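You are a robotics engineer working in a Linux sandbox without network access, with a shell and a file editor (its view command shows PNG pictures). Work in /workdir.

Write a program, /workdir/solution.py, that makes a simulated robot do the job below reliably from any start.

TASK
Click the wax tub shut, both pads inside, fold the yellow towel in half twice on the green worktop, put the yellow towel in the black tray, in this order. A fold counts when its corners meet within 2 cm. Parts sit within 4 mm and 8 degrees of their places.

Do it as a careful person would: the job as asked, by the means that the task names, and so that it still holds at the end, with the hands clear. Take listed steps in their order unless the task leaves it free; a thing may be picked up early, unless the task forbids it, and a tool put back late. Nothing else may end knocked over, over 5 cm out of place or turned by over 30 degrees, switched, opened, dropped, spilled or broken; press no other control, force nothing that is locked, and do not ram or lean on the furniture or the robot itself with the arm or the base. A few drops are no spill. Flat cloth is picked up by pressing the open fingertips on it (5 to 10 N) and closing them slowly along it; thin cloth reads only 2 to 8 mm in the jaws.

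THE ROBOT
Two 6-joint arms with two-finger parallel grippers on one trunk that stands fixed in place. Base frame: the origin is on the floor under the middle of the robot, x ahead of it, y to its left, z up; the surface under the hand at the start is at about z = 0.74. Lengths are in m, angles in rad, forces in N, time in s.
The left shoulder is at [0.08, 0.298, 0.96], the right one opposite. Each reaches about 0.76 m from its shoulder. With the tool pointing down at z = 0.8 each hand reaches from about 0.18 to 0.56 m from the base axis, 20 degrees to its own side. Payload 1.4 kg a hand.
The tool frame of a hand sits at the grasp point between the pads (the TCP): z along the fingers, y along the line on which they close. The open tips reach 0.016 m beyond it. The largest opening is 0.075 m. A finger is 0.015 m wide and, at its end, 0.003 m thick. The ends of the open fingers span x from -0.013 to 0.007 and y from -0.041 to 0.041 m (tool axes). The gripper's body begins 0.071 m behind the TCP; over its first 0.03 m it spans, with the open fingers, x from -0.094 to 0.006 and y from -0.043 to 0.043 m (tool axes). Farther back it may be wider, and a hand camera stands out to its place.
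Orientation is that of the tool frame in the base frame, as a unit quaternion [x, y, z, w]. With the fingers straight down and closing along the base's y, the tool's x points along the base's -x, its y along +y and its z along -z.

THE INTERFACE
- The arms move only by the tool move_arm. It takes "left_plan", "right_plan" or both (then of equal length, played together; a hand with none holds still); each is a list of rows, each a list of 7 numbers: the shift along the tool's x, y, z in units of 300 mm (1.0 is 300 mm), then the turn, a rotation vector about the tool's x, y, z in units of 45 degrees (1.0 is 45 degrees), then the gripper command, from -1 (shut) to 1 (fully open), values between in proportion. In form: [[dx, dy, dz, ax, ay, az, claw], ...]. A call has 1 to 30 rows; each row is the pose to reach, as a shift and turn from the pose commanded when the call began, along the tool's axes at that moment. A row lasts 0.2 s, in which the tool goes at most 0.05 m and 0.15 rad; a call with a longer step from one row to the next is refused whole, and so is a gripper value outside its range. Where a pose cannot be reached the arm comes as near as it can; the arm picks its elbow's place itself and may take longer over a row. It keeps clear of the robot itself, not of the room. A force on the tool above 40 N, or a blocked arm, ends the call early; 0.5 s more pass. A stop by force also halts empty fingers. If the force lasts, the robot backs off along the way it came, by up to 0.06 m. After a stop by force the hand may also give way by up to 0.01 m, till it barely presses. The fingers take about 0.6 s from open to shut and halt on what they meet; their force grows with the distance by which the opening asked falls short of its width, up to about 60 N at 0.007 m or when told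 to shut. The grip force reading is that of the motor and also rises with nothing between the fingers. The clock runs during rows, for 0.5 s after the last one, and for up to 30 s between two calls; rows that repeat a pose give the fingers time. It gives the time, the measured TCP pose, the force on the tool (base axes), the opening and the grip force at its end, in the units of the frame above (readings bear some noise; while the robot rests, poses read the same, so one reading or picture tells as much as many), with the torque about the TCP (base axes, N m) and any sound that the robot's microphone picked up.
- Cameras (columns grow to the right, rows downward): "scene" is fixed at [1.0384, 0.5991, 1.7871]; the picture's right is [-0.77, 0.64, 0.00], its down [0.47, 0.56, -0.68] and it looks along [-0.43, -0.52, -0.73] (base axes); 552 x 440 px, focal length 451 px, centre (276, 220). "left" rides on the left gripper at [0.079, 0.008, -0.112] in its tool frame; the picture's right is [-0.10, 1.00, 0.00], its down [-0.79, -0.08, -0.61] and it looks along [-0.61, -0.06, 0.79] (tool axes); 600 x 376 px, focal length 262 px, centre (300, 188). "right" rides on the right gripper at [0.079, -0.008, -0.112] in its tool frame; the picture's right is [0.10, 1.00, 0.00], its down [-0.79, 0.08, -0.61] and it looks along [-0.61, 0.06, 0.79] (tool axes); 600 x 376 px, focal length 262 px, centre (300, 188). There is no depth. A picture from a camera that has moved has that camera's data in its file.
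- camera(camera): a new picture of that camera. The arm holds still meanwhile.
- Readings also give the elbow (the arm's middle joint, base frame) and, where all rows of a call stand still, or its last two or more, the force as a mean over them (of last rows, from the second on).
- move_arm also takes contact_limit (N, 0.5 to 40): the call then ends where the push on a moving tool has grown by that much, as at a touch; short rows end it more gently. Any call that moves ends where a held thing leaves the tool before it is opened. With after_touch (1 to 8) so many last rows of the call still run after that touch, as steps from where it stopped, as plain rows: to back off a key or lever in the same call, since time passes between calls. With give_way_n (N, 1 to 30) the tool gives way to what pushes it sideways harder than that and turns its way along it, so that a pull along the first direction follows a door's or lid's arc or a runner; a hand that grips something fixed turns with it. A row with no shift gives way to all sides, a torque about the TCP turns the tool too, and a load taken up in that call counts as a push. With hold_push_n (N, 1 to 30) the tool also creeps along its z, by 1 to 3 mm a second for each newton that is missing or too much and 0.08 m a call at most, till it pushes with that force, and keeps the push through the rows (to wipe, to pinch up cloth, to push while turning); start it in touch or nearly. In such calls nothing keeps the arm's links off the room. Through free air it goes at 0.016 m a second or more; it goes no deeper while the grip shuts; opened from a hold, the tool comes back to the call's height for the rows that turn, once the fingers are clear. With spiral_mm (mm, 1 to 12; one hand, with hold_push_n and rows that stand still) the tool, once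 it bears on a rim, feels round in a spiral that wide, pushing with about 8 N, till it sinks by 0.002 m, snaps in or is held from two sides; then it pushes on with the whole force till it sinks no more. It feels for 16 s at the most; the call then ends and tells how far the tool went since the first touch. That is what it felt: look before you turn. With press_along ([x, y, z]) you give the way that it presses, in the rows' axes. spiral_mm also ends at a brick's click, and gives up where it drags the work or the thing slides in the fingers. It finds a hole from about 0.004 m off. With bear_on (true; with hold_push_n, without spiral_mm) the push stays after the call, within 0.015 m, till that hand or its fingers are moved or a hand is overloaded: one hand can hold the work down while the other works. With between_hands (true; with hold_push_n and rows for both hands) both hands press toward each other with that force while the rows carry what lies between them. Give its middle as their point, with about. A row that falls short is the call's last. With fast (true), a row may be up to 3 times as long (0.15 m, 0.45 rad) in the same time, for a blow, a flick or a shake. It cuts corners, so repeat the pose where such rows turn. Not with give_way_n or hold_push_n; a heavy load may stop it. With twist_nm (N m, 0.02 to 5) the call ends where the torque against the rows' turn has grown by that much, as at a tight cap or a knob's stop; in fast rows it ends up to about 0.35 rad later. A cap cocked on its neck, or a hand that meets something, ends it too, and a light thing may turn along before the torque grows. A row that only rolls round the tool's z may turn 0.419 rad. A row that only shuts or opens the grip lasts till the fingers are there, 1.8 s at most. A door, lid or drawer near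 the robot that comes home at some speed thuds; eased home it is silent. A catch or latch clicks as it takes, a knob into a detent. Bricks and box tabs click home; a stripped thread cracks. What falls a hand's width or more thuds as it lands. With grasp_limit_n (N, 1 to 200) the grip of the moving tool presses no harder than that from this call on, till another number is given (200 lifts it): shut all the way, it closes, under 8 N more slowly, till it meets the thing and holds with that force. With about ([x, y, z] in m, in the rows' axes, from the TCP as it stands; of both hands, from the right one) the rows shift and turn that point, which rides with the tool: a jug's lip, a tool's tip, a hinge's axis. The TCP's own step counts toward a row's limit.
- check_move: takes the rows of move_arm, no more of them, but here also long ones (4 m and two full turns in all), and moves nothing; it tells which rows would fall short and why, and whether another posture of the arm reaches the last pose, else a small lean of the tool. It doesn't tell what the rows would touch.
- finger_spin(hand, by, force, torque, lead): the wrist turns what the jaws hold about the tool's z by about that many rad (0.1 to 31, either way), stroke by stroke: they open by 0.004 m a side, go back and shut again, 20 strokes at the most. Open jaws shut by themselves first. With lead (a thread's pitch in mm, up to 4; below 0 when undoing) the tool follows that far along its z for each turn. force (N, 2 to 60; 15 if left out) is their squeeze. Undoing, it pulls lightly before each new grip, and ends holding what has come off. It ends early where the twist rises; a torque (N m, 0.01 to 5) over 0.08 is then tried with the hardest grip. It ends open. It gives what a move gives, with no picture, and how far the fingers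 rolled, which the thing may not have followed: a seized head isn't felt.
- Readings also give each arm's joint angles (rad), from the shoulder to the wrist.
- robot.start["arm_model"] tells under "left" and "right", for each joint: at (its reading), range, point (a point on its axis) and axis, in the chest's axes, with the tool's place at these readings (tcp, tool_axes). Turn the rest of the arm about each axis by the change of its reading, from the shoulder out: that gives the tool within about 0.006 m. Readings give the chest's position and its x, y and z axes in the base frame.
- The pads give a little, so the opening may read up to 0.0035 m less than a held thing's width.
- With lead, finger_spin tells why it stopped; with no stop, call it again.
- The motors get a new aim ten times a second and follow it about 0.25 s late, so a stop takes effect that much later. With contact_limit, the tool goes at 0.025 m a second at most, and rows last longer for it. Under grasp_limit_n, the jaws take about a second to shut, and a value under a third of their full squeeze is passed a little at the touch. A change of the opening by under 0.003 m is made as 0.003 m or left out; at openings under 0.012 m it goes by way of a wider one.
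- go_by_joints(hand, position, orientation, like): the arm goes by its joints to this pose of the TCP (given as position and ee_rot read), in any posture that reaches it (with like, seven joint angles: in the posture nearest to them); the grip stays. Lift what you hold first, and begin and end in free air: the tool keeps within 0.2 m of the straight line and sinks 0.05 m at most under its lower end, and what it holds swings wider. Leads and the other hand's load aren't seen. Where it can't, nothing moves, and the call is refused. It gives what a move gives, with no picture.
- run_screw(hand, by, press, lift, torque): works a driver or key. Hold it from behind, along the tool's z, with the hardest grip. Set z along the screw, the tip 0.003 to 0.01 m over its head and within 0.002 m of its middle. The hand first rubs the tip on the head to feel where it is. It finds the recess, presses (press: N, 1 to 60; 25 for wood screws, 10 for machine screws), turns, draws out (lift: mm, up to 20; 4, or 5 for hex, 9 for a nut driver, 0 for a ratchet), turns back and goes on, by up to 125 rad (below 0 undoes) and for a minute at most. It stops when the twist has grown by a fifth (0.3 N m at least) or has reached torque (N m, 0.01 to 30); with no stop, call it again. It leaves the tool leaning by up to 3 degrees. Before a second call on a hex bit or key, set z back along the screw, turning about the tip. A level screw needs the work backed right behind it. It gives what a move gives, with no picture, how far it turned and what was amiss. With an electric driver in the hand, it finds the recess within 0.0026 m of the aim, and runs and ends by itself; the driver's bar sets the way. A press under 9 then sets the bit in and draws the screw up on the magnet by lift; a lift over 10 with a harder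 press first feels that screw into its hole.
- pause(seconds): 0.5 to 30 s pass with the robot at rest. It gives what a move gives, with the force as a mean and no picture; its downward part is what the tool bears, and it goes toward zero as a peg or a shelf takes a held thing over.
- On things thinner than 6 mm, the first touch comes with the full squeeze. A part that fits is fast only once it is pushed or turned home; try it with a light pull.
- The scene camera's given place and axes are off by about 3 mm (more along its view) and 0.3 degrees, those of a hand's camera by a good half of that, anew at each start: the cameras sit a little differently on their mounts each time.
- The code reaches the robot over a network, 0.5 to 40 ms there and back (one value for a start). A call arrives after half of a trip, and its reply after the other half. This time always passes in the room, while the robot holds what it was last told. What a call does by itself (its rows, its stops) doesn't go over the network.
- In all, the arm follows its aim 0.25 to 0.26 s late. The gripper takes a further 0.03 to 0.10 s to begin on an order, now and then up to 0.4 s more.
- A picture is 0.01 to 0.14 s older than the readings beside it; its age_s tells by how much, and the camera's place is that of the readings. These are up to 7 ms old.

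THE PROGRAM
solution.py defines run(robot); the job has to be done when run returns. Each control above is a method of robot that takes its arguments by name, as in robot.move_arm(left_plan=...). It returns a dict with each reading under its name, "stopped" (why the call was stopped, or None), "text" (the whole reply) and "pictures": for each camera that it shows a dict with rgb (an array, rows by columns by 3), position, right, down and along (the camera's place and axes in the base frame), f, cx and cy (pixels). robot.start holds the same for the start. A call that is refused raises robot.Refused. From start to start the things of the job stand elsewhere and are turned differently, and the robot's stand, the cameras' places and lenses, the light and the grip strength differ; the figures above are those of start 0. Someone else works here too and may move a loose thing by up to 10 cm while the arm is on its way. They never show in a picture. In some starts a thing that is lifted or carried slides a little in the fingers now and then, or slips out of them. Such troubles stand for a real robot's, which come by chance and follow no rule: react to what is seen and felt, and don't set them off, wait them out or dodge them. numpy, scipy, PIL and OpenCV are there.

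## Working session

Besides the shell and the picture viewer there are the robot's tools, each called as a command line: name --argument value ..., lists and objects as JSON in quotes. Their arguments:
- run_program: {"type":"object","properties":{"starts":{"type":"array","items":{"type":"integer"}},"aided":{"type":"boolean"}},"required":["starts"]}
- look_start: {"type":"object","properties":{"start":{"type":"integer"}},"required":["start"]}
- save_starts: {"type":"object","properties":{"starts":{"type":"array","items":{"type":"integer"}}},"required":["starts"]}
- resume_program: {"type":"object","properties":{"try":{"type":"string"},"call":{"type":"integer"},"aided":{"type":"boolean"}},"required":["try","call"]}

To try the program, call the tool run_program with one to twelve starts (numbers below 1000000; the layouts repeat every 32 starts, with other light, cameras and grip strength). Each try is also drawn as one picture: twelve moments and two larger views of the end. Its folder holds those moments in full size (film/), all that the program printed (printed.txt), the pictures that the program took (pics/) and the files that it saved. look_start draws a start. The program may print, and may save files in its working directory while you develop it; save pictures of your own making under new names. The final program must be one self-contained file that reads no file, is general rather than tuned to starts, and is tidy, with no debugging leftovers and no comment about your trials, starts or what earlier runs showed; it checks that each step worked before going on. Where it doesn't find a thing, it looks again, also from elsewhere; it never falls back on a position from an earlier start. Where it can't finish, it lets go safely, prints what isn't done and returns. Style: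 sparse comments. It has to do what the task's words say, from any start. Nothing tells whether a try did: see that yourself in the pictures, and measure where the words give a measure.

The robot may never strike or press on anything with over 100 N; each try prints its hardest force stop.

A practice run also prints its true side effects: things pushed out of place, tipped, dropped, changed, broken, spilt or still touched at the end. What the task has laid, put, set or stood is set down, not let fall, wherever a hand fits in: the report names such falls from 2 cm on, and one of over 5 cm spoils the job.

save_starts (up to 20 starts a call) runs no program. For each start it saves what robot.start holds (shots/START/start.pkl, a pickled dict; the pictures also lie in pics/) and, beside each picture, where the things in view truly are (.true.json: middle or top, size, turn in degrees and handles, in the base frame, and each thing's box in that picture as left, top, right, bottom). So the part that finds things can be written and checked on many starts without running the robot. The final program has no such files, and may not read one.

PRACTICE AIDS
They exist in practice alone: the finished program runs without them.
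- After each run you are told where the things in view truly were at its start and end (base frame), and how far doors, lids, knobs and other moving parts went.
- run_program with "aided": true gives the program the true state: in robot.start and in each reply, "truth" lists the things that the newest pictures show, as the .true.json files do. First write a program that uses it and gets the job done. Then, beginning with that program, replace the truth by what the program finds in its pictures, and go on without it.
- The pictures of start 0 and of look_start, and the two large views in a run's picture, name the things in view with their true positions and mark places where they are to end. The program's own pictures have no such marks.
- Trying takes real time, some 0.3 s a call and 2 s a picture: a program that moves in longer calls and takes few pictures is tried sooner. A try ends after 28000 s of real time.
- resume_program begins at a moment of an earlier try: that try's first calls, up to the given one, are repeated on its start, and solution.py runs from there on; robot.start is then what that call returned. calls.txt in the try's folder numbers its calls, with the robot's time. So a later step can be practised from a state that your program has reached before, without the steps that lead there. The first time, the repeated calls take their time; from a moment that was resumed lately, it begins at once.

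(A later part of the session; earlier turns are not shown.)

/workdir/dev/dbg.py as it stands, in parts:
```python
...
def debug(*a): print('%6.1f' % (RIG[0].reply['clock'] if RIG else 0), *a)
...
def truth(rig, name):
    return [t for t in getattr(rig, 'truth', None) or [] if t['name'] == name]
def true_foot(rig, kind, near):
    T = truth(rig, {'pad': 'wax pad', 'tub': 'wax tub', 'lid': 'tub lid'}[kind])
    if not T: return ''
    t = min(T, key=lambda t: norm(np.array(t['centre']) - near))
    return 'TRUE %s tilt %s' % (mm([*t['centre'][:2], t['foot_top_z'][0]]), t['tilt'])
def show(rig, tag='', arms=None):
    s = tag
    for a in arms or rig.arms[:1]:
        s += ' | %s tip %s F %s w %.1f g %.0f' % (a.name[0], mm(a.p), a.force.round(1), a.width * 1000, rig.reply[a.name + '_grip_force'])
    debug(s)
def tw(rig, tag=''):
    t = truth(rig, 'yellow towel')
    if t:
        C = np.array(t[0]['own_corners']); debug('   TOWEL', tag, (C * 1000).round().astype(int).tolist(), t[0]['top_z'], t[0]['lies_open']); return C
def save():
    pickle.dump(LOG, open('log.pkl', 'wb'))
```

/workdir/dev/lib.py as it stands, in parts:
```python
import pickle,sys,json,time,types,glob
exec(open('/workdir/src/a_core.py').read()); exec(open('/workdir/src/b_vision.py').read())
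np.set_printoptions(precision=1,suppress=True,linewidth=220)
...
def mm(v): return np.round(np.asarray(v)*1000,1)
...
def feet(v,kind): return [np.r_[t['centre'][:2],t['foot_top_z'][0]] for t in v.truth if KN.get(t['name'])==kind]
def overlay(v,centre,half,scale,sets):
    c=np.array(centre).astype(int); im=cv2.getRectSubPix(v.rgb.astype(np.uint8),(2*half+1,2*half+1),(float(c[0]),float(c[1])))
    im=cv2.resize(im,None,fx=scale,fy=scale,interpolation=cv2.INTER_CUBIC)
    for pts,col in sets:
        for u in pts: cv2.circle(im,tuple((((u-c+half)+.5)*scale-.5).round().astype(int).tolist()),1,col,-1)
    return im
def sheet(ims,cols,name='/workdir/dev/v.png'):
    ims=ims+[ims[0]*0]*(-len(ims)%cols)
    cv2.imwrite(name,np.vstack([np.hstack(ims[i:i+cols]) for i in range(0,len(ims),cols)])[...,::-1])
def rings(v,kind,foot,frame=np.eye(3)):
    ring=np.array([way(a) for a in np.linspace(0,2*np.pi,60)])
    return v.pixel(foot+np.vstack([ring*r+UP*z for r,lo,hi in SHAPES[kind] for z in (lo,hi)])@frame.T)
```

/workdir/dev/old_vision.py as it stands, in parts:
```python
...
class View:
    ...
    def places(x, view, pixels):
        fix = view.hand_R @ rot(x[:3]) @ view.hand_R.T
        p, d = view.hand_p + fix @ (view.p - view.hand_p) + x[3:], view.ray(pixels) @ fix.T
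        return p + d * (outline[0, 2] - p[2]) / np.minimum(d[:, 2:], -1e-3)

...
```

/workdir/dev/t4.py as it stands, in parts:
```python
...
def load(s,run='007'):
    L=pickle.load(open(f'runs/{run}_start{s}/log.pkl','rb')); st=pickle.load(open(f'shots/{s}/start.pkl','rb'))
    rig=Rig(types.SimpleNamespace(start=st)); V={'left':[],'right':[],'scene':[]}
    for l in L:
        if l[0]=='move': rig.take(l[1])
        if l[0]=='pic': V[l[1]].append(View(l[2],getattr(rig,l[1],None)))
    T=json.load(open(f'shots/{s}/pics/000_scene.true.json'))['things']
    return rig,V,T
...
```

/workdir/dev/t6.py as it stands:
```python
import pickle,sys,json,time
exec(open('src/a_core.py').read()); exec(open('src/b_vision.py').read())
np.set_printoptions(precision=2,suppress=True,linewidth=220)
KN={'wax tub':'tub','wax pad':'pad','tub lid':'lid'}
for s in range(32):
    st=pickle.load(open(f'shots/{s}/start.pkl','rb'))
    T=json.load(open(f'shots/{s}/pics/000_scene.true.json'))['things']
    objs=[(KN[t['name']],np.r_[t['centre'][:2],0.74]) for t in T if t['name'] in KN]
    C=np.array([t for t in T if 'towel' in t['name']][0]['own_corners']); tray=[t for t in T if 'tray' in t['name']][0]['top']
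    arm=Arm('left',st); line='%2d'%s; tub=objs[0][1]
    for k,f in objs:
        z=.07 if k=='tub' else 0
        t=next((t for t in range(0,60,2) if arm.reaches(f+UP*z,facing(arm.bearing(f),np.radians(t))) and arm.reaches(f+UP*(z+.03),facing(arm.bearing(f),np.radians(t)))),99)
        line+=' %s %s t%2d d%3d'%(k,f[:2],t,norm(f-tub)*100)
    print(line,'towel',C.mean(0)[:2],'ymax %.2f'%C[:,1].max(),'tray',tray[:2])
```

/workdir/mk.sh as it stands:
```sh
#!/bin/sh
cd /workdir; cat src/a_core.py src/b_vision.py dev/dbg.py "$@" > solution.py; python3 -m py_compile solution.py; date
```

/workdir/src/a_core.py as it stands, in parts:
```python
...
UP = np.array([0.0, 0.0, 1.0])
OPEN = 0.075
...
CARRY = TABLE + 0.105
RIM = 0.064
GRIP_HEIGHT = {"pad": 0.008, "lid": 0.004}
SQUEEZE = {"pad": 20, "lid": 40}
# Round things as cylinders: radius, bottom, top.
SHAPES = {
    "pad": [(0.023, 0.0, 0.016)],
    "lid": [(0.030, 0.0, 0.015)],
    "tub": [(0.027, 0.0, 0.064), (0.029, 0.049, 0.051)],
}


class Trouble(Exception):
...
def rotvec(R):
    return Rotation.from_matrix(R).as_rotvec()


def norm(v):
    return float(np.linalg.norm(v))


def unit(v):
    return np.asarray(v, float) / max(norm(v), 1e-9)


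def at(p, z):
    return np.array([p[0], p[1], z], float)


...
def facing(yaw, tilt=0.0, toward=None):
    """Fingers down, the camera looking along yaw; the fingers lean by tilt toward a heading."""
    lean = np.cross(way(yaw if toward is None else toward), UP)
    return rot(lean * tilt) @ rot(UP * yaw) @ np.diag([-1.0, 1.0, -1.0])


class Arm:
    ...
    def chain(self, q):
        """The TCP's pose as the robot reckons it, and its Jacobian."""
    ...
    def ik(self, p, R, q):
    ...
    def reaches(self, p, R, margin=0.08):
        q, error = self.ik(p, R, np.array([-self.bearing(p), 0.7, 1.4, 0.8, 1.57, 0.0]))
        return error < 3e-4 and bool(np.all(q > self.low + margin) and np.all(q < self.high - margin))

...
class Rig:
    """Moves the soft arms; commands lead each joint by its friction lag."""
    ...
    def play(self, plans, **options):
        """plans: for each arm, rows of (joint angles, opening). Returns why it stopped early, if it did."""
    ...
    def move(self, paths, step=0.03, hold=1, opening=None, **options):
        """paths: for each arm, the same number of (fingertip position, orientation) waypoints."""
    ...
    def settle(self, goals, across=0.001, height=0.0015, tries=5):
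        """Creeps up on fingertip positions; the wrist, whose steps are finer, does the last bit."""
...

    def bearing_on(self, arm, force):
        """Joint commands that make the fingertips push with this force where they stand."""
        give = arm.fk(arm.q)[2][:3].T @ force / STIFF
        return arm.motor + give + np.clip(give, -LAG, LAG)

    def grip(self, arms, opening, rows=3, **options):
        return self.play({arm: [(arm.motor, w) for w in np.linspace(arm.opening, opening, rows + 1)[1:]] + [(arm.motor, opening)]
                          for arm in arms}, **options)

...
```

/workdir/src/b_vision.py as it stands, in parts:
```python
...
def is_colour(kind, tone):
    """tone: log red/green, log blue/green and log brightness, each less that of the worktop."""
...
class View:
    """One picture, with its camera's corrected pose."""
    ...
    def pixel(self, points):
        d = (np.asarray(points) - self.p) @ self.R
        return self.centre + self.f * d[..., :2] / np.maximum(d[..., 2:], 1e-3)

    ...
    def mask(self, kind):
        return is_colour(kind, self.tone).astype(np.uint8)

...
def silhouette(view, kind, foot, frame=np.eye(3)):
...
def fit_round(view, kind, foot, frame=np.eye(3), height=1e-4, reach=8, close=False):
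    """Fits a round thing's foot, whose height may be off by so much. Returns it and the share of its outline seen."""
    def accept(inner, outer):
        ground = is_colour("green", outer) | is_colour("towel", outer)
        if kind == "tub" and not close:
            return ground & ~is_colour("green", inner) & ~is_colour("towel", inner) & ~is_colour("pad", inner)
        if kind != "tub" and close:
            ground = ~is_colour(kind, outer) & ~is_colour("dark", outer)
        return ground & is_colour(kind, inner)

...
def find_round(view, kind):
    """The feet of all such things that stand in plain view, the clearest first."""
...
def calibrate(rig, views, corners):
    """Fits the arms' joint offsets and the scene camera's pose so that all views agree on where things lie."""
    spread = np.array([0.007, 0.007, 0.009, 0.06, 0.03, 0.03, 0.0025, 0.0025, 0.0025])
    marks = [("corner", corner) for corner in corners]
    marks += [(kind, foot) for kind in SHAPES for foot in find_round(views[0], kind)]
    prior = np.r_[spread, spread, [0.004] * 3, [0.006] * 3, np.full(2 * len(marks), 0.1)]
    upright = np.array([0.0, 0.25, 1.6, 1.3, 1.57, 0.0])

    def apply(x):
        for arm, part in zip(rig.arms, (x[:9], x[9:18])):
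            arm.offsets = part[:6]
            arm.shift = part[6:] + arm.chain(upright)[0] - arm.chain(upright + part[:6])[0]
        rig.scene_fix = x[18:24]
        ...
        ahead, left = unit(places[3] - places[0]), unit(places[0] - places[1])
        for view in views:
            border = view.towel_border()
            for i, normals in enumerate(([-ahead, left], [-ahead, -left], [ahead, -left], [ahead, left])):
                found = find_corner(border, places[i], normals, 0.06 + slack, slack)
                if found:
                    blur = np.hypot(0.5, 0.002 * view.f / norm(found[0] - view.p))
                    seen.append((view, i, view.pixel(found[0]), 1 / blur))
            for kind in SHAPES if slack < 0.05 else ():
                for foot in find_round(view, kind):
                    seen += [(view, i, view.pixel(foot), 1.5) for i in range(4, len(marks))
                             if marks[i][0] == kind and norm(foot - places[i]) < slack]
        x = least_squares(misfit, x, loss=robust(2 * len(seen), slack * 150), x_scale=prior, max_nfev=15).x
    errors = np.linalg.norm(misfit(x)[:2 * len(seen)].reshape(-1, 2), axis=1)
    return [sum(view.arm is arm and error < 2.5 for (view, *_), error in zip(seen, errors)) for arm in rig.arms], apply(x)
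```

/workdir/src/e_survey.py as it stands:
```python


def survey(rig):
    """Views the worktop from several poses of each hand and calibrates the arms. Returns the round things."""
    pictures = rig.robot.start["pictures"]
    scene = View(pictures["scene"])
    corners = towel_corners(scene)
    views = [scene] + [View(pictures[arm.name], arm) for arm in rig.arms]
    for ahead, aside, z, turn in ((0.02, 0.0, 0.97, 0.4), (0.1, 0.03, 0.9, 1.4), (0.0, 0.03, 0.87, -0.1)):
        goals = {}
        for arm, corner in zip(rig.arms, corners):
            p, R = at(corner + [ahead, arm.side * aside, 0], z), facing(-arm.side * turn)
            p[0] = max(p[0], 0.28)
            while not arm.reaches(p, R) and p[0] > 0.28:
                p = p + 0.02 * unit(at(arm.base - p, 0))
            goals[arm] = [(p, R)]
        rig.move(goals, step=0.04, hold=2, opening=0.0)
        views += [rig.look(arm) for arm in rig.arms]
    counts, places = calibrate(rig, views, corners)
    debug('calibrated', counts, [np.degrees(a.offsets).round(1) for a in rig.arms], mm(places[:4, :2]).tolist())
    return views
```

View /workdir/dev/v.png

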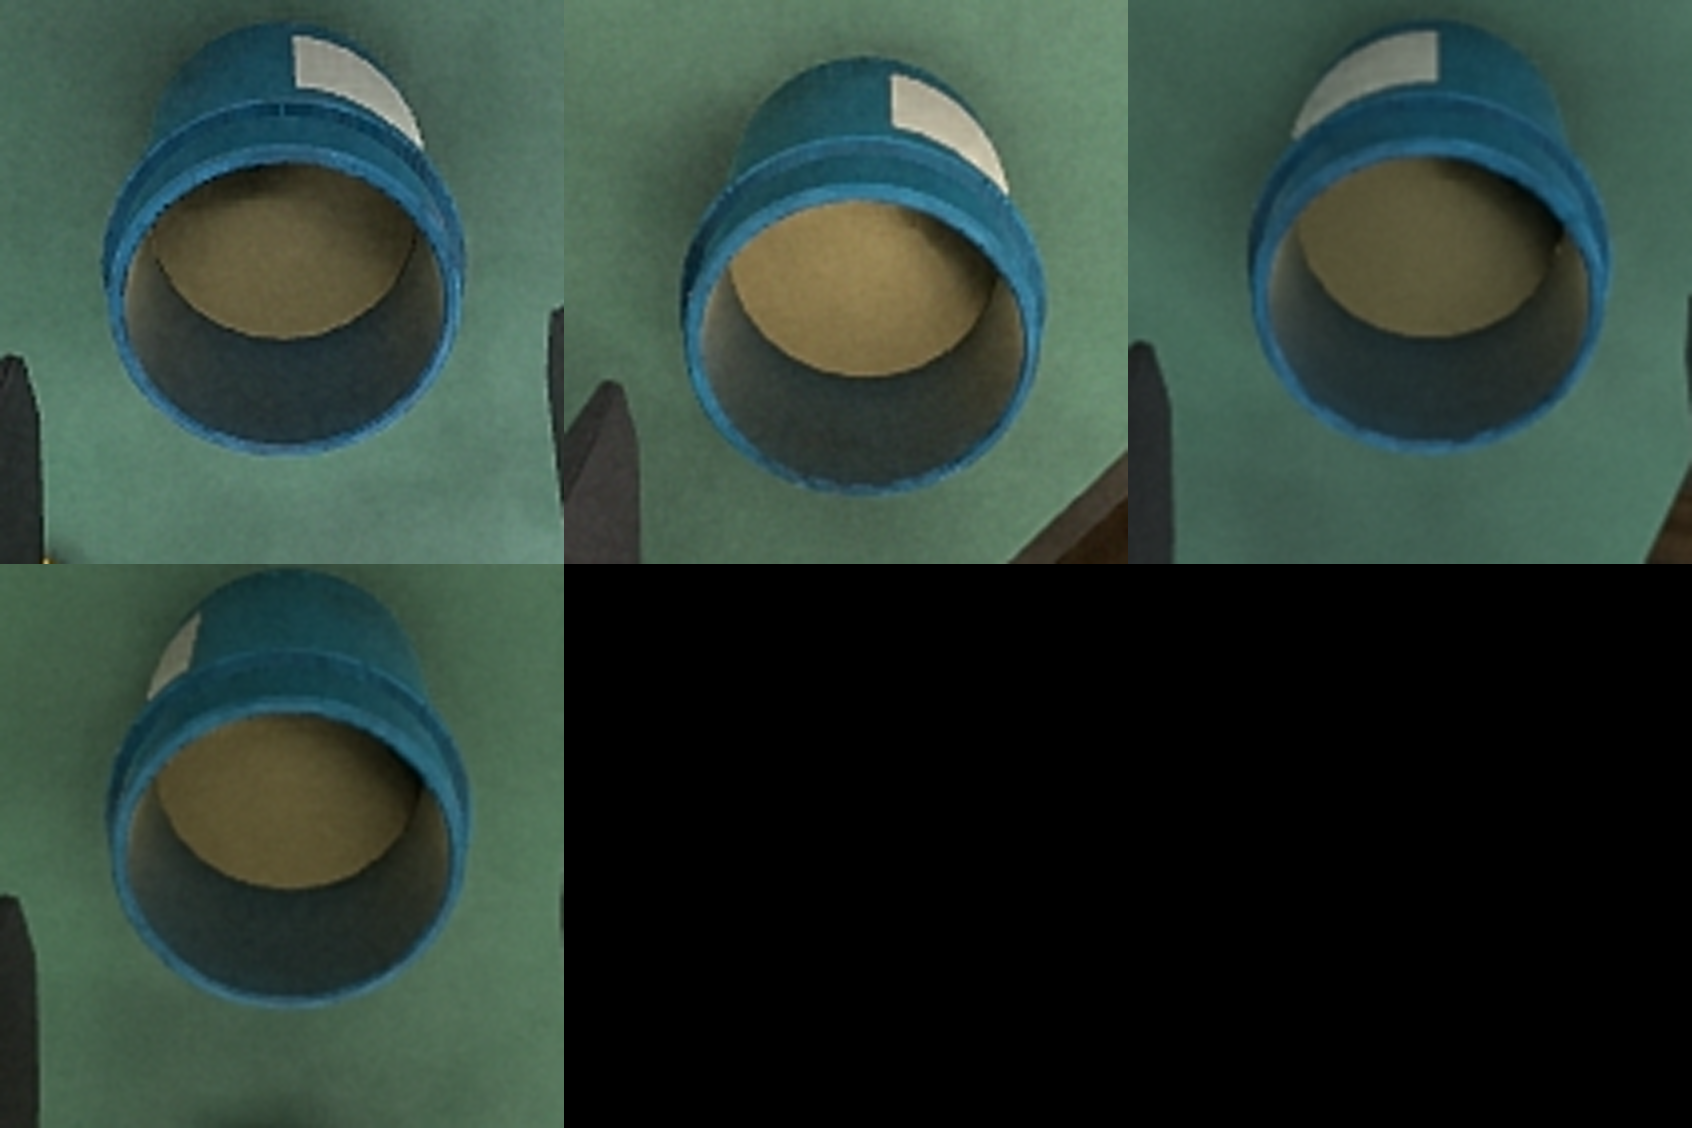

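```bash
cd /workdir && python3 - <<'EOF'
import re
s=open('src/a_core.py').read()
s=s.replace('''    "tub": [(0.027, 0.0, 0.064), (0.029, 0.049, 0.051)],
}''','''    "tub": [(0.027, 0.0, 0.064), (0.029, 0.049, 0.051)],
    "mouth": [(0.025, RIM, RIM)],
}
KINDS = ("pad", "lid", "tub")''')
open('src/a_core.py','w').write(s)
s=open('src/b_vision.py').read()
s=s.replace('for kind in SHAPES for foot','for kind in KINDS for foot').replace('for kind in SHAPES if slack','for kind in KINDS if slack')
s=s.replace('''        ground = is_colour("green", outer) | is_colour("towel", outer)
''','''        if kind == "mouth":
            return (outer[..., 1] - outer[..., 0] > 0.4) & (inner[..., 1] - inner[..., 0] < outer[..., 1] - outer[..., 0] - 0.15)
        ground = is_colour("green", outer) | is_colour("towel", outer)
''')
open('src/b_vision.py','w').write(s)
EOF
cat > dev/t10.py <<'EOF'
exec(open('/workdir/dev/lib.py').read())
ims=[]
for run in ('010_start1','010_start14','010_start22','010_start28','010_start9','010_start5'):
    L=pickle.load(open('/workdir/runs/'+run+'/log.pkl','rb'))
    V=[]
    for l in L:
        if l[0]=='pic' and l[1]=='left':
            v=View(l[2]); v.p,v.R,v.hand,v.truth=l[3]['p'],l[3]['R'],l[3]['hand'],l[4]; V.append(v)
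    c=[v for v in V if feet(v,'tub') and norm(v.hand[0][:2]-feet(v,'tub')[0][:2])<0.015]
    for v in c:
        t=feet(v,'tub')[0]
        f,sh=fit_round(v,'tub',t,height=.005,reach=10)
        out=''
        for r in (.0248,.025,.0252):
            SHAPES['mouth']=[(r,RIM,RIM)]
            m,sm=fit_round(v,'mouth',f,height=.005,reach=4); out+=' %s %.2f'%(mm(m-t),sm)
        print(run,mm(v.hand[0][2]),'sil',mm(f-t),round(sh,2),'mouth',out)
    if c:
        ims.append(overlay(v,v.pixel(f+UP*.05),70,4,[(rings(v,'mouth',m),(255,0,0))]))
sheet(ims,3)
EOF
python3 dev/t10.py
```

```text
010_start1 853.3 sil [-0.5 -0.7 -0.5] 0.86 mouth  [ 0.6 -0.6  0. ] 0.97 [ 1.2 -0.5 -1.4] 0.97 [ 1.8 -0.3 -2.8] 0.98
010_start1 889.2 sil [-0.4  0.9  1.4] 0.67 mouth  [ 0.8  1.3 -1.6] 0.94 [ 1.3  1.5 -3.3] 0.94 [ 1.9  1.7 -4.9] 0.94
010_start1 854.4 sil [ 0.6  1.3 -2.5] 0.82 mouth  [ 1.3  1.1 -0.8] 0.91 [ 2.   1.4 -2.3] 0.91 [ 2.6  1.6 -3.7] 0.91
010_start14 853.8 sil [-3.1  1.1  1.7] 0.82 mouth  [-1.3  0.7 -1.5] 0.97 [-0.7  0.6 -2.9] 0.97 [-0.   0.4 -4.3] 0.97
010_start14 888.0 sil [-1.8  0.2  0.8] 0.78 mouth  [-0.3  0.1 -2.8] 0.98 [ 0.2 -0.1 -4.5] 0.98 [ 0.8 -0.3 -6.2] 0.98
010_start14 857.3 sil [-1.3  0.3  0.4] 0.85 mouth  [-0.1  0.1 -2.1] 0.98 [ 0.5 -0.1 -3.6] 0.98 [ 1.1 -0.3 -5.1] 0.98
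010_start14 839.5 sil [-1.5  0.2 -0.9] 0.84 mouth  [-0.2 -0.  -2.8] 0.99 [ 0.4 -0.2 -4.1] 0.99 [ 0.9 -0.4 -5.5] 0.99
010_start14 818.7 sil [-1.2  0.3 -0.9] 0.86 mouth  [-0.6  0.4 -1.1] 0.98 [-0.   0.2 -2.3] 0.98 [ 0.6  0.  -3.4] 0.98
010_start22 854.0 sil [1.6 1.9 1.9] 0.94 mouth  [ 2.7  3.  -0.8] 0.99 [ 3.2  3.4 -2.2] 0.99 [ 3.8  3.7 -3.7] 0.99
010_start22 890.8 sil [-0.2  2.3  2.7] 0.8 mouth  [ 1.2  3.4 -1.7] 0.92 [ 1.7  3.7 -3.3] 0.90 [ 2.2  4.  -5. ] 0.90
010_start22 857.5 sil [1.8 4.5 1.5] 0.92 mouth  [-0.2  2.3  5.6] 0.80 [0.3 2.7 4.2] 0.80 [0.8 3.  2.8] 0.80
010_start22 838.4 sil [2.  4.9 1.1] 0.94 mouth  [ 2.9  5.6 -0.9] 0.99 [ 3.4  6.  -2.2] 0.99 [ 3.9  6.3 -3.5] 0.99
010_start22 818.0 sil [2.5 4.7 0.8] 0.94 mouth  [ 3.1  5.4 -0. ] 0.97 [ 3.6  5.7 -1.1] 0.97 [ 4.1  6.1 -2.3] 0.97
010_start28 855.2 sil [-2.8  1.5 -0.9] 0.84 mouth  [-1.7  2.1 -3.3] 0.98 [-1.   2.3 -4.8] 0.98 [-0.4  2.4 -6.2] 0.98
010_start28 888.4 sil [-3.   1.5 -0.3] 0.86 mouth  [-1.8  1.9 -4.6] 0.96 [-1.2  2.1 -6.3] 0.96 [-0.6  2.2 -8. ] 0.96
010_start28 857.8 sil [-2.   1.9 -1.1] 0.82 mouth  [-1.2  2.3 -3.3] 0.98 [-0.6  2.4 -4.8] 0.98 [ 0.   2.6 -6.2] 0.98
010_start28 838.5 sil [-2.1  1.5 -1.5] 0.9 mouth  [-1.5  2.  -2.6] 0.99 [-0.9  2.1 -3.9] 0.99 [-0.3  2.3 -5.2] 0.99
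010_start28 818.0 sil [-2.3  2.  -0.7] 0.86 mouth  [-2.   2.4 -1.5] 0.99 [-1.4  2.5 -2.6] 0.99 [-0.8  2.7 -3.8] 0.99
010_start9 853.4 sil [-3.3  0.3  1.4] 0.84 mouth  [-2.3  0.7 -0.3] 0.99 [-1.7  0.7 -1.7] 0.99 [-1.   0.7 -3.1] 0.99
010_start9 891.0 sil [-8.3  1.1  4. ] 0.88 mouth  [-6.3  1.2 -0.8] 0.98 [-5.7  1.2 -2.5] 0.98 [-5.1  1.2 -4.2] 0.98
010_start9 859.7 sil [-4.8  1.4  2. ] 0.89 mouth  [-3.2  1.5 -1.3] 0.98 [-2.6  1.5 -2.8] 0.98 [-2.   1.5 -4.2] 0.99
010_start9 839.6 sil [-4.8  1.9  1.6] 0.9 mouth  [-3.4  2.1 -0.7] 1.00 [-2.7  2.1 -2. ] 1.00 [-2.1  2.  -3.4] 1.00
010_start9 818.2 sil [-4.9  1.3  1.6] 0.9 mouth  [-3.9  1.5  0.1] 0.99 [-3.3  1.5 -1.1] 0.99 [-2.6  1.5 -2.2] 0.99
010_start5 855.3 sil [-2.   3.1  1.2] 0.72 mouth  [-1.4  3.3 -0.2] 0.97 [-0.8  3.2 -1.6] 0.97 [-0.2  3.2 -3. ] 0.97
010_start5 891.7 sil [-3.3  3.1  1.2] 0.92 mouth  [-2.7  3.1 -1.4] 0.97 [-2.1  3.  -3.1] 0.97 [-1.6  3.  -4.8] 0.97
010_start5 858.4 sil [-1.8  3.   1.8] 0.76 mouth  [-0.9  3.2 -0.6] 0.99 [-0.3  3.2 -2. ] 0.99 [ 0.3  3.1 -3.5] 0.99
010_start5 838.6 sil [-1.8  2.9  0.7] 0.78 mouth  [-1.4  3.3  0.2] 1.00 [-0.9  3.2 -1.1] 0.99 [-0.3  3.2 -2.4] 0.99
010_start5 818.2 sil [-2.2  3.   1.4] 0.75 mouth  [-1.9  3.3  1. ] 1.00 [-1.3  3.2 -0.1] 1.00 [-0.7  3.2 -1.3] 1.00
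```

```bash
cd /workdir && cat runs/011_start5/printed.txt | cut -c1-400 | head -70; python3 dev/t6.py | cut -c1-200
```

```text
(5.841176267833282e-06, {'stopped': None, 'text': 'every row is in reach', 'every row is in reach': '', 'truth': [{'name': 'wax tub', 'centre': [0.343, 0.304, 0.772], 'size': [0.059, 0.058, 0.064], 'yaw': -173.0, 'tilt': 0, 'foot_top_z': [0.74, 0.804]}, {'name': 'wax pad', 'centre': [0.528, 0.32, 0.748], 'size': [0.046, 0.046, 0.016], 'yaw': 60.0, 'tilt': 0, 'foot_top_z': [0.74, 0.756]}, {'name': 
(1.7613326246837563e-07, {'stopped': None, 'text': "left hand would fall short: row 1 (row 1: the arm would meet the robot's body; short by 0.027 m and 0.0 rad; no clear posture reaches the last pose from here; it does with the tool turned by [-0.192, 0.192, 0.0] rad about the base axes)", 'left hand would fall short': "row 1 (row 1: the arm would meet the robot's body; short by 0.027 m and 0.0 ra
0.3 0 0.745 BBB..
0.3 0 0.845 BBBB.
0.3 0 0.92 BB...
0.3 -0.8 0.745 BBBB.
0.3 -0.8 0.845 BBB..
0.3 -0.8 0.92 BB...
0.3 -1.57 0.745 ?BBB.
0.3 -1.57 0.845 BBB..
0.3 -1.57 0.92 BB...
0.3 0.8 0.745 BBBB.
0.3 0.8 0.845 BBB..
0.3 0.8 0.92 BB...
0.42 0 0.745 BB...
0.42 0 0.845 BB...
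0.42 0 0.92 .....
0.42 -0.8 0.745 BBBB.
0.42 -0.8 0.845 BBB..
0.42 -0.8 0.92 .....
0.42 -1.57 0.745 ???B.
0.42 -1.57 0.845 ???..
0.42 -1.57 0.92 ???..
0.42 0.8 0.745 BBB..
0.42 0.8 0.845 BB...
0.42 0.8 0.92 .....
0.1 0 0.745 BB...
0.1 0 0.845 BBxxx
0.1 0 0.92 ....x
0.1 -0.8 0.745 BBBxx
0.1 -0.8 0.845 Bxxxx
0.1 -0.8 0.92 ....x
0.1 -1.57 0.745 BBBxx
0.1 -1.57 0.845 Bxxxx
0.1 -1.57 0.92 .xxxx
0.1 0.8 0.745 BBB..
0.1 0.8 0.845 BBB..
0.1 0.8 0.92 .....
0 0 0.745 xxxxx
0 0 0.845 xxxxx
0 0 0.92 xxxxx
0 -0.8 0.745 xxxxx
0 -0.8 0.845 xxxxx
0 -0.8 0.92 xxxxx
0 -1.57 0.745 xxxxx
0 -1.57 0.845 xxxxx
0 -1.57 0.92 xxxxx
0 0.8 0.745 BBxxx
0 0.8 0.845 xxxxx
0 0.8 0.92 xxxxx
{'stopped': None, 'text': 'left hand would fall short: row 1 (row 1: the arm would meet the other arm; short by 0.105 m and 0.244 rad; no clear posture reaches the last pose from here; it does with the tool turned by [-0.367, -0.384, 0.0] rad about the base axes)', 'left hand would fall short': 'row 1 (row 1: the arm would meet the other arm; short by 0.105 m and 0.244 rad; no clear posture reache
clock: 2.2
left_position: [0.3225, 0.3275, 0.9696]
left_ee_rot: [0.009, 1.0, -0.002, 0.005]
left_contact_force: [0.2, -0.1, 0.4]
left_ft_torque: [-0.01, -0.01, -0.01]
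left_grip_width: 0.0752
left_grip_force: 0.0
left_joint angles: [-0.089, 0.129, 0.0, 1.728, 1.276, 1.566, -0.108]
left_elbow: [0.114, 0.3049, 1.2222]
right_position: [0.2705, -0.0324, 0.9704]
right_ee_rot: [-0.007, 1.0, 0.002, 0.003]
right_contact_force: [0.0, -0.1, -0.3]
right_ft_torque: [-0.03, -0.01, -0.01]
right_grip_width: 0.0752
right_grip_force: 0.0
right_joint angles: [0.813, 0.372, 0.0, 1.419, 1.344, 1.574, 0.799]
right_elbow: [0.14, -0.2162, 1.206]
chest position: [-0.0, 0.0002, 0.9599]
chest axes: [[1.0, 0.0, 0.0], [0.0, 1.0, 0.0], [0.0, 0.0, 1.0]]
 0 tub [0.52 0.42] t 2 d  0 pad [0.55 0.19] t 4 d 23 pad [0.33 0.36] t 0 d 20 lid [0.44 0.22] t 0 d 21 towel [ 0.5  -0.05] ymax 0.15 tray [0.46, -0.4]
 1 tub [0.47 0.49] t 0 d  0 pad [0.36 0.36] t 0 d 16 pad [0.52 0.24] t 0 d 24 lid [0.5  0.38] t 0 d 10 towel [0.55 0.02] ymax 0.23 tray [0.51, -0.35]
 2 tub [0.43 0.42] t 0 d  0 pad [0.54 0.41] t 4 d 11 pad [0.64 0.21] t24 d 30 lid [0.42 0.28] t 0 d 15 towel [ 0.52 -0.05] ymax 0.15 tray [0.46, -0.4]
 3 tub [0.41 0.18] t 0 d  0 pad [0.29 0.12] t 0 d 12 pad [0.63 0.2 ] t22 d 22 lid [0.52 0.33] t 0 d 18 towel [ 0.49 -0.14] ymax 0.07 tray [0.46, -0.5]
 4 tub [0.42 0.17] t 0 d  0 pad [0.6  0.21] t16 d 18 pad [0.52 0.11] t 4 d 11 lid [0.3 0.3] t 0 d 17 towel [ 0.48 -0.15] ymax 0.05 tray [0.46, -0.5]
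 5 tub [0.34 0.3 ] t 0 d  0 pad [0.53 0.32] t 0 d 18 pad [0.43 0.45] t 0 d 16 lid [0.21 0.32] t 0 d 13 towel [0.45 0.01] ymax 0.21 tray [0.36, -0.35]
 6 tub [0.39 0.37] t 0 d  0 pad [0.69 0.27] t34 d 31 pad [0.41 0.27] t 0 d  9 lid [0.44 0.18] t 0 d 19 towel [ 0.58 -0.04] ymax 0.16 tray [0.51, -0.4]
 7 tub [0.35 0.07] t 0 d  0 pad [0.6  0.16] t18 d 26 pad [0.49 0.32] t 0 d 28 lid [0.33 0.18] t 0 d 10 towel [ 0.47 -0.13] ymax 0.07 tray [0.46, -0.5]
 8 tub [0.56 0.34] t 8 d  0 pad [0.4  0.11] t 0 d 27 pad [0.49 0.16] t 0 d 18 lid [0.35 0.25] t 0 d 22 towel [ 0.51 -0.15] ymax 0.05 tray [0.46, -0.5]
 9 tub [0.34 0.31] t 0 d  0 pad [0.19 0.42] t 0 d 18 pad [0.48 0.3 ] t 0 d 14 lid [0.31 0.44] t 0 d 12 towel [0.5  0.01] ymax 0.22 tray [0.36, -0.35]
10 tub [0.26 0.14] t 0 d  0 pad [0.37 0.17] t 0 d 11 pad [0.51 0.2 ] t 0 d 25 lid [0.21 0.36] t 0 d 23 towel [ 0.5  -0.07] ymax 0.12 tray [0.36, -0.45]
11 tub [0.31 0.17] t 0 d  0 pad [0.53 0.28] t 0 d 24 pad [0.43 0.25] t 0 d 14 lid [0.47 0.45] t 0 d 31 towel [ 0.5  -0.02] ymax 0.17 tray [0.41, -0.4]
12 tub [0.29 0.42] t 0 d  0 pad [0.34 0.57] t 0 d 15 pad [0.33 0.33] t 0 d 10 lid [0.55 0.35] t 2 d 26 towel [0.48 0.05] ymax 0.24 tray [0.41, -0.3]
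13 tub [0.32 0.3 ] t 0 d  0 pad [0.53 0.48] t 6 d 27 pad [0.52 0.34] t 0 d 19 lid [0.34 0.49] t 0 d 19 towel [0.55 0.07] ymax 0.25 tray [0.46, -0.3]
14 tub [0.49 0.21] t 0 d  0 pad [0.29 0.19] t 0 d 20 pad [0.46 0.35] t 0 d 15 lid [0.32 0.31] t 0 d 20 towel [ 0.46 -0.08] ymax 0.12 tray [0.41, -0.45]
15 tub [0.27 0.19] t 0 d  0 pad [0.56 0.27] t 6 d 29 pad [0.24 0.11] t 0 d  8 lid [0.32 0.08] t 0 d 11 towel [ 0.49 -0.14] ymax 0.06 tray [0.36, -0.5]
16 tub [0.32 0.33] t 0 d  0 pad [0.62 0.38] t20 d 30 pad [0.52 0.33] t 0 d 20 lid [0.35 0.5 ] t 0 d 17 towel [0.45 0.05] ymax 0.24 tray [0.41, -0.35]
17 tub [0.53 0.26] t 2 d  0 pad [0.43 0.33] t 0 d 12 pad [0.32 0.4 ] t 0 d 25 lid [0.32 0.3 ] t 0 d 21 towel [0.54 0.04] ymax 0.23 tray [0.46, -0.35]
18 tub [0.49 0.23] t 0 d  0 pad [0.28 0.17] t 0 d 21 pad [0.48 0.42] t 0 d 19 lid [0.28 0.29] t 0 d 21 towel [ 0.46 -0.1 ] ymax 0.10 tray [0.41, -0.45]
19 tub [0.49 0.41] t 0 d  0 pad [0.66 0.24] t28 d 23 pad [0.57 0.17] t12 d 25 lid [0.39 0.11] t 0 d 30 towel [ 0.59 -0.08] ymax 0.12 tray [0.51, -0.45]
20 tub [0.35 0.29] t 0 d  0 pad [0.31 0.18] t 0 d 11 pad [0.53 0.34] t 0 d 18 lid [0.34 0.38] t 0 d  9 towel [ 0.46 -0.03] ymax 0.17 tray [0.41, -0.4]
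21 tub [0.29 0.23] t 0 d  0 pad [0.33 0.37] t 0 d 14 pad [0.63 0.33] t20 d 35 lid [0.4  0.27] t 0 d 11 towel [ 0.46 -0.04] ymax 0.16 tray [0.41, -0.4]
22 tub [0.31 0.51] t 0 d  0 pad [0.35 0.25] t 0 d 26 pad [0.49 0.42] t 0 d 20 lid [0.34 0.37] t 0 d 14 towel [0.43 0.  ] ymax 0.20 tray [0.36, -0.35]
23 tub [0.3  0.27] t 0 d  0 pad [0.51 0.29] t 0 d 20 pad [0.47 0.44] t 0 d 23 lid [0.31 0.43] t 0 d 15 towel [0.52 0.  ] ymax 0.21 tray [0.41, -0.35]
24 tub [0.5  0.21] t 0 d  0 pad [0.4  0.31] t 0 d 13 pad [0.28 0.28] t 0 d 23 lid [0.35 0.46] t 0 d 29 towel [ 0.45 -0.03] ymax 0.17 tray [0.41, -0.4]
25 tub [0.28 0.44] t 0 d  0 pad [0.26 0.35] t 0 d  8 pad [0.46 0.28] t 0 d 24 lid [0.33 0.26] t 0 d 18 towel [ 0.52 -0.03] ymax 0.17 tray [0.41, -0.4]
26 tub [0.57 0.53] t20 d  0 pad [0.43 0.48] t 0 d 14 pad [0.46 0.33] t 0 d 22 lid [0.33 0.58] t 0 d 24 towel [0.45 0.06] ymax 0.26 tray [0.41, -0.3]
27 tub [0.43 0.22] t 0 d  0 pad [0.32 0.06] t 0 d 19 pad [0.58 0.12] t16 d 17 lid [0.4  0.32] t 0 d 10 towel [ 0.51 -0.14] ymax 0.08 tray [0.41, -0.5]
28 tub [0.42 0.42] t 0 d  0 pad [0.48 0.19] t 0 d 23 pad [0.42 0.28] t 0 d 14 lid [0.34 0.19] t 0 d 24 towel [ 0.43 -0.07] ymax 0.14 tray [0.41, -0.45]
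29 tub [0.27 0.28] t 0 d  0 pad [0.36 0.34] t 0 d 11 pad [0.41 0.44] t 0 d 21 lid [0.3  0.46] t 0 d 18 towel [0.47 0.08] ymax 0.28 tray [0.36, -0.3]
30 tub [0.39 0.44] t 0 d  0 pad [0.44 0.24] t 0 d 20 pad [0.51 0.47] t 0 d 12 lid [0.35 0.27] t 0 d 17 towel [0.46 0.  ] ymax 0.20 tray [0.41, -0.35]
31 tub [0.37 0.23] t 0 d  0 pad [0.62 0.33] t18 d 27 pad [0.52 0.23] t 0 d 14 lid [0.57 0.42] t10 d 28 towel [ 0.56 -0.  ] ymax 0.20 tray [0.51, -0.4]
```

```bash
cd /workdir && python3 - <<'EOF'
s=open('src/a_core.py').read()
s=s.replace('''    def bearing_on(self, arm, force):''','''    def allows(self, arm, poses):
        """Whether the arm gets to these poses, one after another, clear of the robot itself."""
        if not all(arm.reaches(p, R) for p, R in poses):
            return False
        if min(p[0] for p, _ in poses) > 0.3:
            return True
        p0, R0, _ = arm.chain(arm.sent)
        q, rows = arm.q, []
        for p, R in poses:
            q = arm.ik(p - [0.008, 0, 0], R, q)[0]
            p, R, _ = arm.chain(q)
            rows.append(np.r_[R0.T @ (p - p0) / 0.3, rotvec(R0.T @ R) / (np.pi / 4), 1].tolist())
        return "fall short" not in self.robot.check_move(**{arm.name + "_plan": rows})["text"]

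    def bearing_on(self, arm, force):''')
s=s.replace('''    "pad": [(0.023, 0.0, 0.016)],''','''    "pad": [(0.0225, 0.0, 0.015)],''').replace('(0.025, RIM, RIM)','(0.0247, RIM, RIM)')
s=s.replace('SQUEEZE = {"pad": 20, "lid": 40}','SQUEEZE = {"pad": 25, "lid": 45}')
open('src/a_core.py','w').write(s)
EOF
cat > src/c_tub.py <<'EOF'


def hand_points(opening):
    """A rough shell of the fingers, the gripper's body and the camera, from the fingertips in tool axes."""
    points = [(x, side * (opening / 2 + y), -0.076 * t)
              for t in np.linspace(0, 1, 8) for side in (-1, 1)
              for x, y in ((0.008 - 0.016 * t, 0.0), (-0.012 - 0.06 * t, 0.0), (-0.03 * t, 0.004 + 0.036 * t))]
    points += [(x, y, -0.087) for x in (-0.096, -0.06, -0.03, 0.004) for y in (-0.06, -0.03, 0, 0.03, 0.06)]
    points += [(0.077 + x, y, -0.128 + z) for x in (-0.02, 0.02) for y in (-0.025, 0, 0.025) for z in (-0.02, 0.02)]
    return np.array(points)


def clearance(p, R, opening, things):
    """The least distance between the hand and round things, given as (kind, foot)."""
    points = p + hand_points(opening) @ R.T
    least = 1.0
    for kind, foot in things:
        radius, _, top = SHAPES[kind][0]
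        across = np.linalg.norm(points[:, :2] - foot[:2], axis=1) - radius - 0.002
        least = min(least, np.maximum(across, points[:, 2] - foot[2] - top - 0.004).min())
    return least


class Tub:
    """The left hand puts the pads into the tub and presses the lid on."""

    TILTS = np.radians([0, 5, -5, 10, -10, 15, -15, 20, -20, 25, -25, 30, 35, 40, 45])

    def __init__(self, rig):
        self.rig, self.arm = rig, rig.left
        self.things = []
        self.tilt = 0.0
        self.carried = None

    def others(self, foot):
        return [(kind, other) for kind, other in self.things if norm(other[:2] - foot[:2]) > 0.02]

    def known(self, kind):
        return [foot for name, foot in self.things if name == kind]

    def note(self, view, kinds=KINDS):
        """Updates the list of things by a view; what it should show but doesn't is struck off."""
        bare = view.mask("green") | view.mask("towel")
        for kind in kinds:
            feet = find_round(view, kind)
            if kind != "tub":
                feet = [foot for foot in feet if not any(hides(view, tub, foot) for tub in self.known("tub"))]
            for foot in self.known(kind):
                shape = silhouette(view, kind, foot) > 0
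                gone = shape.sum() > 30 and bare[shape].mean() > 0.6
                if not gone and all(norm(foot - new) > 0.035 for new in feet):
                    feet.append(foot)
            self.things = [item for item in self.things if item[0] != kind]
            self.things += [(kind, foot) for foot in feet[:2 if kind == "pad" else 1]]

    def look(self, arm=None):
        view = self.rig.look(arm)
        self.note(view, [kind for kind in KINDS[::-1] if not (self.carried and self.carried[0] == kind)])
        return view

    def postures(self, p, tilts, opening):
        """The orientations in which the hand gets to p and the air above it, the most upright and clear first."""
        options, bearing, others = [], self.arm.bearing(p), self.others(p)
        for turn in np.radians([0, 20, -20, 40, -40, 60, -60, 80, -80, 100, -100]):
            for tilt in tilts:
                R = facing(bearing + turn, tilt)
                room = min(clearance(p, R, opening, others), 0.015)
                if room > -0.004 and (p - 0.13 * R[:, 2])[0] > 0.23:
                    options.append((0.002 * abs(turn) + 0.02 * abs(tilt) - room, tilt, R))
        for _, tilt, R in sorted(options, key=lambda option: option[0]):
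            if self.rig.allows(self.arm, [(at(p, max(CARRY, p[2] + 0.04)), R), (p, R)]):
                yield R, tilt

    def travel(self, p, R, **options):
        arm = self.arm
        high = max(CARRY, p[2])
        path = [(at(arm.p, high), arm.R)] if arm.p[2] < high - 0.015 else []
        return self.rig.move({arm: path + [(at(p, high), R)] + ([(p, R)] if p[2] < high else [])}, **options)

    def nearest(self, kind, p):
        """The nearest thing of a kind; if none is known, it is sought from several places."""
        for place in (None, (0.3, 0.3), (0.42, 0.15), (0.38, 0.48), (0.26, 0.1), (0.26, 0.5), (0.47, 0.3)):
            if self.known(kind):
                return min(self.known(kind), key=lambda foot: norm(foot[:2] - p[:2]))
            if place:
                self.travel(at(place, 0.95), facing(self.arm.bearing(place), 0.3 * (place[0] > 0.35)), hold=2)
                self.look(self.arm)
            self.look()
        raise Trouble(f"the {kind} can't be found")

    def hover(self, kind, foot, tilts):
        """Goes above a thing, following it while it is moved. Returns its foot and the hand's orientation."""
        for _ in range(8):
            R, self.tilt = next(self.postures(foot + UP * RIM * (kind == "tub"), tilts, OPEN), (None, 0.0))
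            if R is None:
                return foot, None
            back = 0.03 * unit(np.cross(R[:, 1], UP)) * bool(self.carried) if False else 0
            self.travel(at(foot, CARRY), R, opening=self.arm.opening if self.carried else OPEN)
            now, share = fit_round(self.look(self.arm), kind, foot, height=0.004, reach=14)
            if share > 0.3 and norm(now[:2] - foot[:2]) < 0.012:
                return now, R
            self.look()
            foot = self.nearest(kind, foot)
        raise Trouble(f"the {kind} isn't where it was seen")
EOF
echo
```

```text
(no output)
```

```bash
cd /workdir && python3 - <<'EOF'
s=open('src/c_tub.py').read()
i=s.index('    def hover(self')
s=s[:i]+'''    def hover(self, kind, foot, tilts):
        """Goes above a thing, following it if it is moved. Returns its foot, the hand's orientation and the view."""
        for _ in range(8):
            R, self.tilt = next(self.postures(foot + UP * RIM * (kind == "tub"), tilts, OPEN), (None, 0.0))
            if R is None:
                return None
            self.travel(at(foot, CARRY), R, opening=self.arm.opening if self.carried else OPEN, hold=2)
            view = self.look(self.arm)
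            now, share = fit_round(view, kind, foot, height=1e-4 if self.carried else 0.004, reach=14)
            if share > 0.25 and norm(now[:2] - foot[:2]) < 0.012:
                return now, R, view
            self.look()
            foot = self.nearest(kind, foot)
        raise Trouble(f"the {kind} isn't where it was seen")

    def held(self, view):
        """Where the carried thing's foot lies, or None if it isn't level in the jaws."""
        arm = self.arm
        kind, offset, frame = self.carried
        foot, share = fit_round(view, kind, arm.p + arm.R @ offset, arm.R @ frame, height=0.004, reach=12, close=True)
        debug('held', kind, mm(foot), round(share, 2), mm(arm.R.T @ (foot - arm.p)), true_foot(self.rig, kind, foot))
        if share < 0.25 or abs(arm.width - 2 * SHAPES[kind][0][0]) > 0.006:
            return None
        self.carried = (kind, arm.R.T @ (foot - arm.p), frame)
        return foot

    def pick(self, kind, foot, tilts):
        """Feels for the worktop round a thing, rises a little and takes it. Returns whether it is held."""
        rig, arm = self.rig, self.arm
        foot, R, _ = self.hover(kind, foot, tilts)
        # A tilted finger's lowest corner lies beside its middle.
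        lowest = UP * 0.005 * abs(np.sin(self.tilt))
        rig.move({arm: [(foot + UP * 0.032 + lowest, R)]})
        for slack in (0.008, 0.003):
            now, share = fit_round(self.look(arm), kind, foot, height=0.004, reach=12)
            debug('pick', kind, mm(foot), mm(now), round(share, 2), true_foot(rig, kind, now), 'tilt', self.tilt)
            if share < 0.3 or norm(now[:2] - foot[:2]) > slack:
                return False
            foot = now
            if slack > 0.005:
                rig.move({arm: [(foot + UP * 0.026 + lowest, R)]}, step=0.004)
        rig.move({arm: [(foot - UP * 0.004 + lowest, R)]}, step=0.008)
        floor = arm.p[2] - lowest[2]
        show(rig, 'floor %.1f' % mm(floor - foot[2]))
        if floor > foot[2] + 0.012:
            return False
        floor = min(floor, foot[2] + 0.007)
        grasp = at(foot, floor + GRIP_HEIGHT[kind]) + lowest * (kind == "lid")
        rig.move({arm: [(grasp, R)]}, step=0.004)
        rig.settle({arm: grasp}, across=0.002)
        show(rig, 'settled')
        self.carried = (kind, arm.R.T @ (at(foot, floor) - arm.p), arm.R.T)
        rig.grip([arm], 0.0, grasp_limit_n=SQUEEZE[kind])
        show(rig, 'gripped')
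        self.things = self.others(foot)
        rig.move({arm: [(arm.p + UP * 0.025, R)]}, step=0.012)
        return self.held(rig.look(arm)) is not None

    def let_go(self, opening):
        self.rig.grip([self.arm], opening, rows=1)
        self.carried = None
        self.rig.move({self.arm: [(at(self.arm.p, max(CARRY, self.arm.p[2] + 0.03)), self.arm.R)]}, step=0.015)

    def inspect(self):
        """Looks into the tub with the empty hand."""
        tub, R, view = self.hover("tub", self.nearest("tub", self.arm.p), self.TILTS)
        mouth, share = fit_round(view, "mouth", tub, height=0.004, reach=5)
        self.level = mouth[2]
        debug('inspect', mm(tub), mm(mouth), round(share, 2), true_foot(self.rig, 'tub', tub), [t['foot_top_z'] + [t['tilt']] for t in truth(self.rig, 'wax pad')])

    def align(self, gap):
        """Brings the carried thing to a gap above the tub's mouth. Returns the mouth's middle."""
        rig, arm = self.rig, self.arm
        tub, R, view = self.hover("tub", at(self.nearest("tub", arm.p), self.level), [self.tilt])
        mouth, share = fit_round(view, "mouth", at(tub, self.level), reach=5)
        foot = self.held(view)
        debug('align', mm(tub), mm(mouth), round(share, 2), true_foot(rig, 'tub', tub))
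        goal = arm.p + mouth + UP * (RIM + 0.012) - foot
        rig.move({arm: [(goal, R)]}, step=0.008)
        rig.settle({arm: goal}, across=0.0006, height=0.003, tries=3)
        view = rig.look(arm)
        foot = self.held(view)
        t2, share = fit_round(view, "tub", mouth, reach=6)
        m2, s2 = fit_round(view, "mouth", mouth, reach=3)
        debug('align2', mm(t2), round(share, 2), mm(m2), round(s2, 2), true_foot(rig, 'tub', tub), 'error', mm(mouth + UP * RIM - foot))
        goal = arm.p + mouth + UP * (RIM + gap) - foot
        rig.move({arm: [(goal, R)]}, step=0.004)
        rig.settle({arm: goal}, across=0.0006, height=0.002, tries=3)
        foot = self.held(rig.look(arm))
        debug('align3', true_foot(rig, 'tub', tub), 'error', mm(mouth + UP * RIM - foot))
        return mouth + UP * RIM

    def insert_pad(self):
        rig, arm = self.rig, self.arm
        mouth = self.align(0.003)
        foot = arm.p + arm.R @ self.carried[1]
        rig.move({arm: [(arm.p + mouth - foot - UP * 0.007, arm.R)]}, step=0.003)
        depth = mouth[2] - self.held(rig.look(arm))[2]
        show(rig, 'in %s' % mm(depth))
        debug(true_foot(rig, 'tub', mouth))
        self.let_go(0.056)

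    def cap(self):
        rig, arm = self.rig, self.arm
        mouth = self.align(0.003)
        foot = arm.p + arm.R @ self.carried[1]
        rig.move({arm: [(arm.p + mouth - foot - UP * 0.008, arm.R)]}, step=0.003)
        show(rig, 'down'); self.held(rig.look(arm)); debug(true_foot(rig, 'tub', mouth))
        rig.heard = ""
        for f in (6, 12, 18, 24, 30):
            rig.play({arm: [(rig.bearing_on(arm, -f * UP), 0.0)] * 2}); show(rig, 'press %d' % f); debug(true_foot(rig, 'lid', mouth), true_foot(rig, 'tub', mouth))
            if 'click' in rig.heard: break
        self.held(rig.look(arm))
        rig.play({arm: [(arm.motor, 0.0)] * 2})
        self.let_go(OPEN)
        rig.look(arm)
        debug('END', true_foot(rig, 'lid', mouth), true_foot(rig, 'tub', mouth))
'''
s=s.replace('''class Tub:''','''def hides(view, tub, foot):
    """Whether a place is seen within the tub's outline, as its label and contents are."""
    u, v = view.pixel(foot + UP * 0.008).round().astype(int)
    mask = silhouette(view, "tub", tub)
    return 0 <= v < mask.shape[0] and 0 <= u < mask.shape[1] and bool(mask[v, u])


class Tub:''')
open('src/c_tub.py','w').write(s)
EOF
cat > dev/e7.py <<'EOF'
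def run(robot):
    rig = Rig(robot)
    try:
        views = survey(rig); tw(rig)
        tub = Tub(rig)
        for v in views:
            if v.arm is not rig.right: tub.note(v, KINDS[::-1])
        debug(tub.things)
        rig.move({rig.right: [(np.array([0.3, -0.3, 0.9]), facing(0))]})
        for kind in ('pad', 'pad', 'lid'):
            tub.inspect()
            least = tub.tilt
            for _ in range(3):
                if tub.pick(kind, tub.nearest(kind, rig.left.p), [t for t in tub.TILTS if t >= least or least == 0]):
                    tub.insert_pad() if kind == 'pad' else tub.cap()
                    break
                tub.let_go(OPEN)
    finally:
        save()
EOF
./mk.sh src/c_tub.py src/e_survey.py dev/e7.py
```

```text
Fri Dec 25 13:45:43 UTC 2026
```

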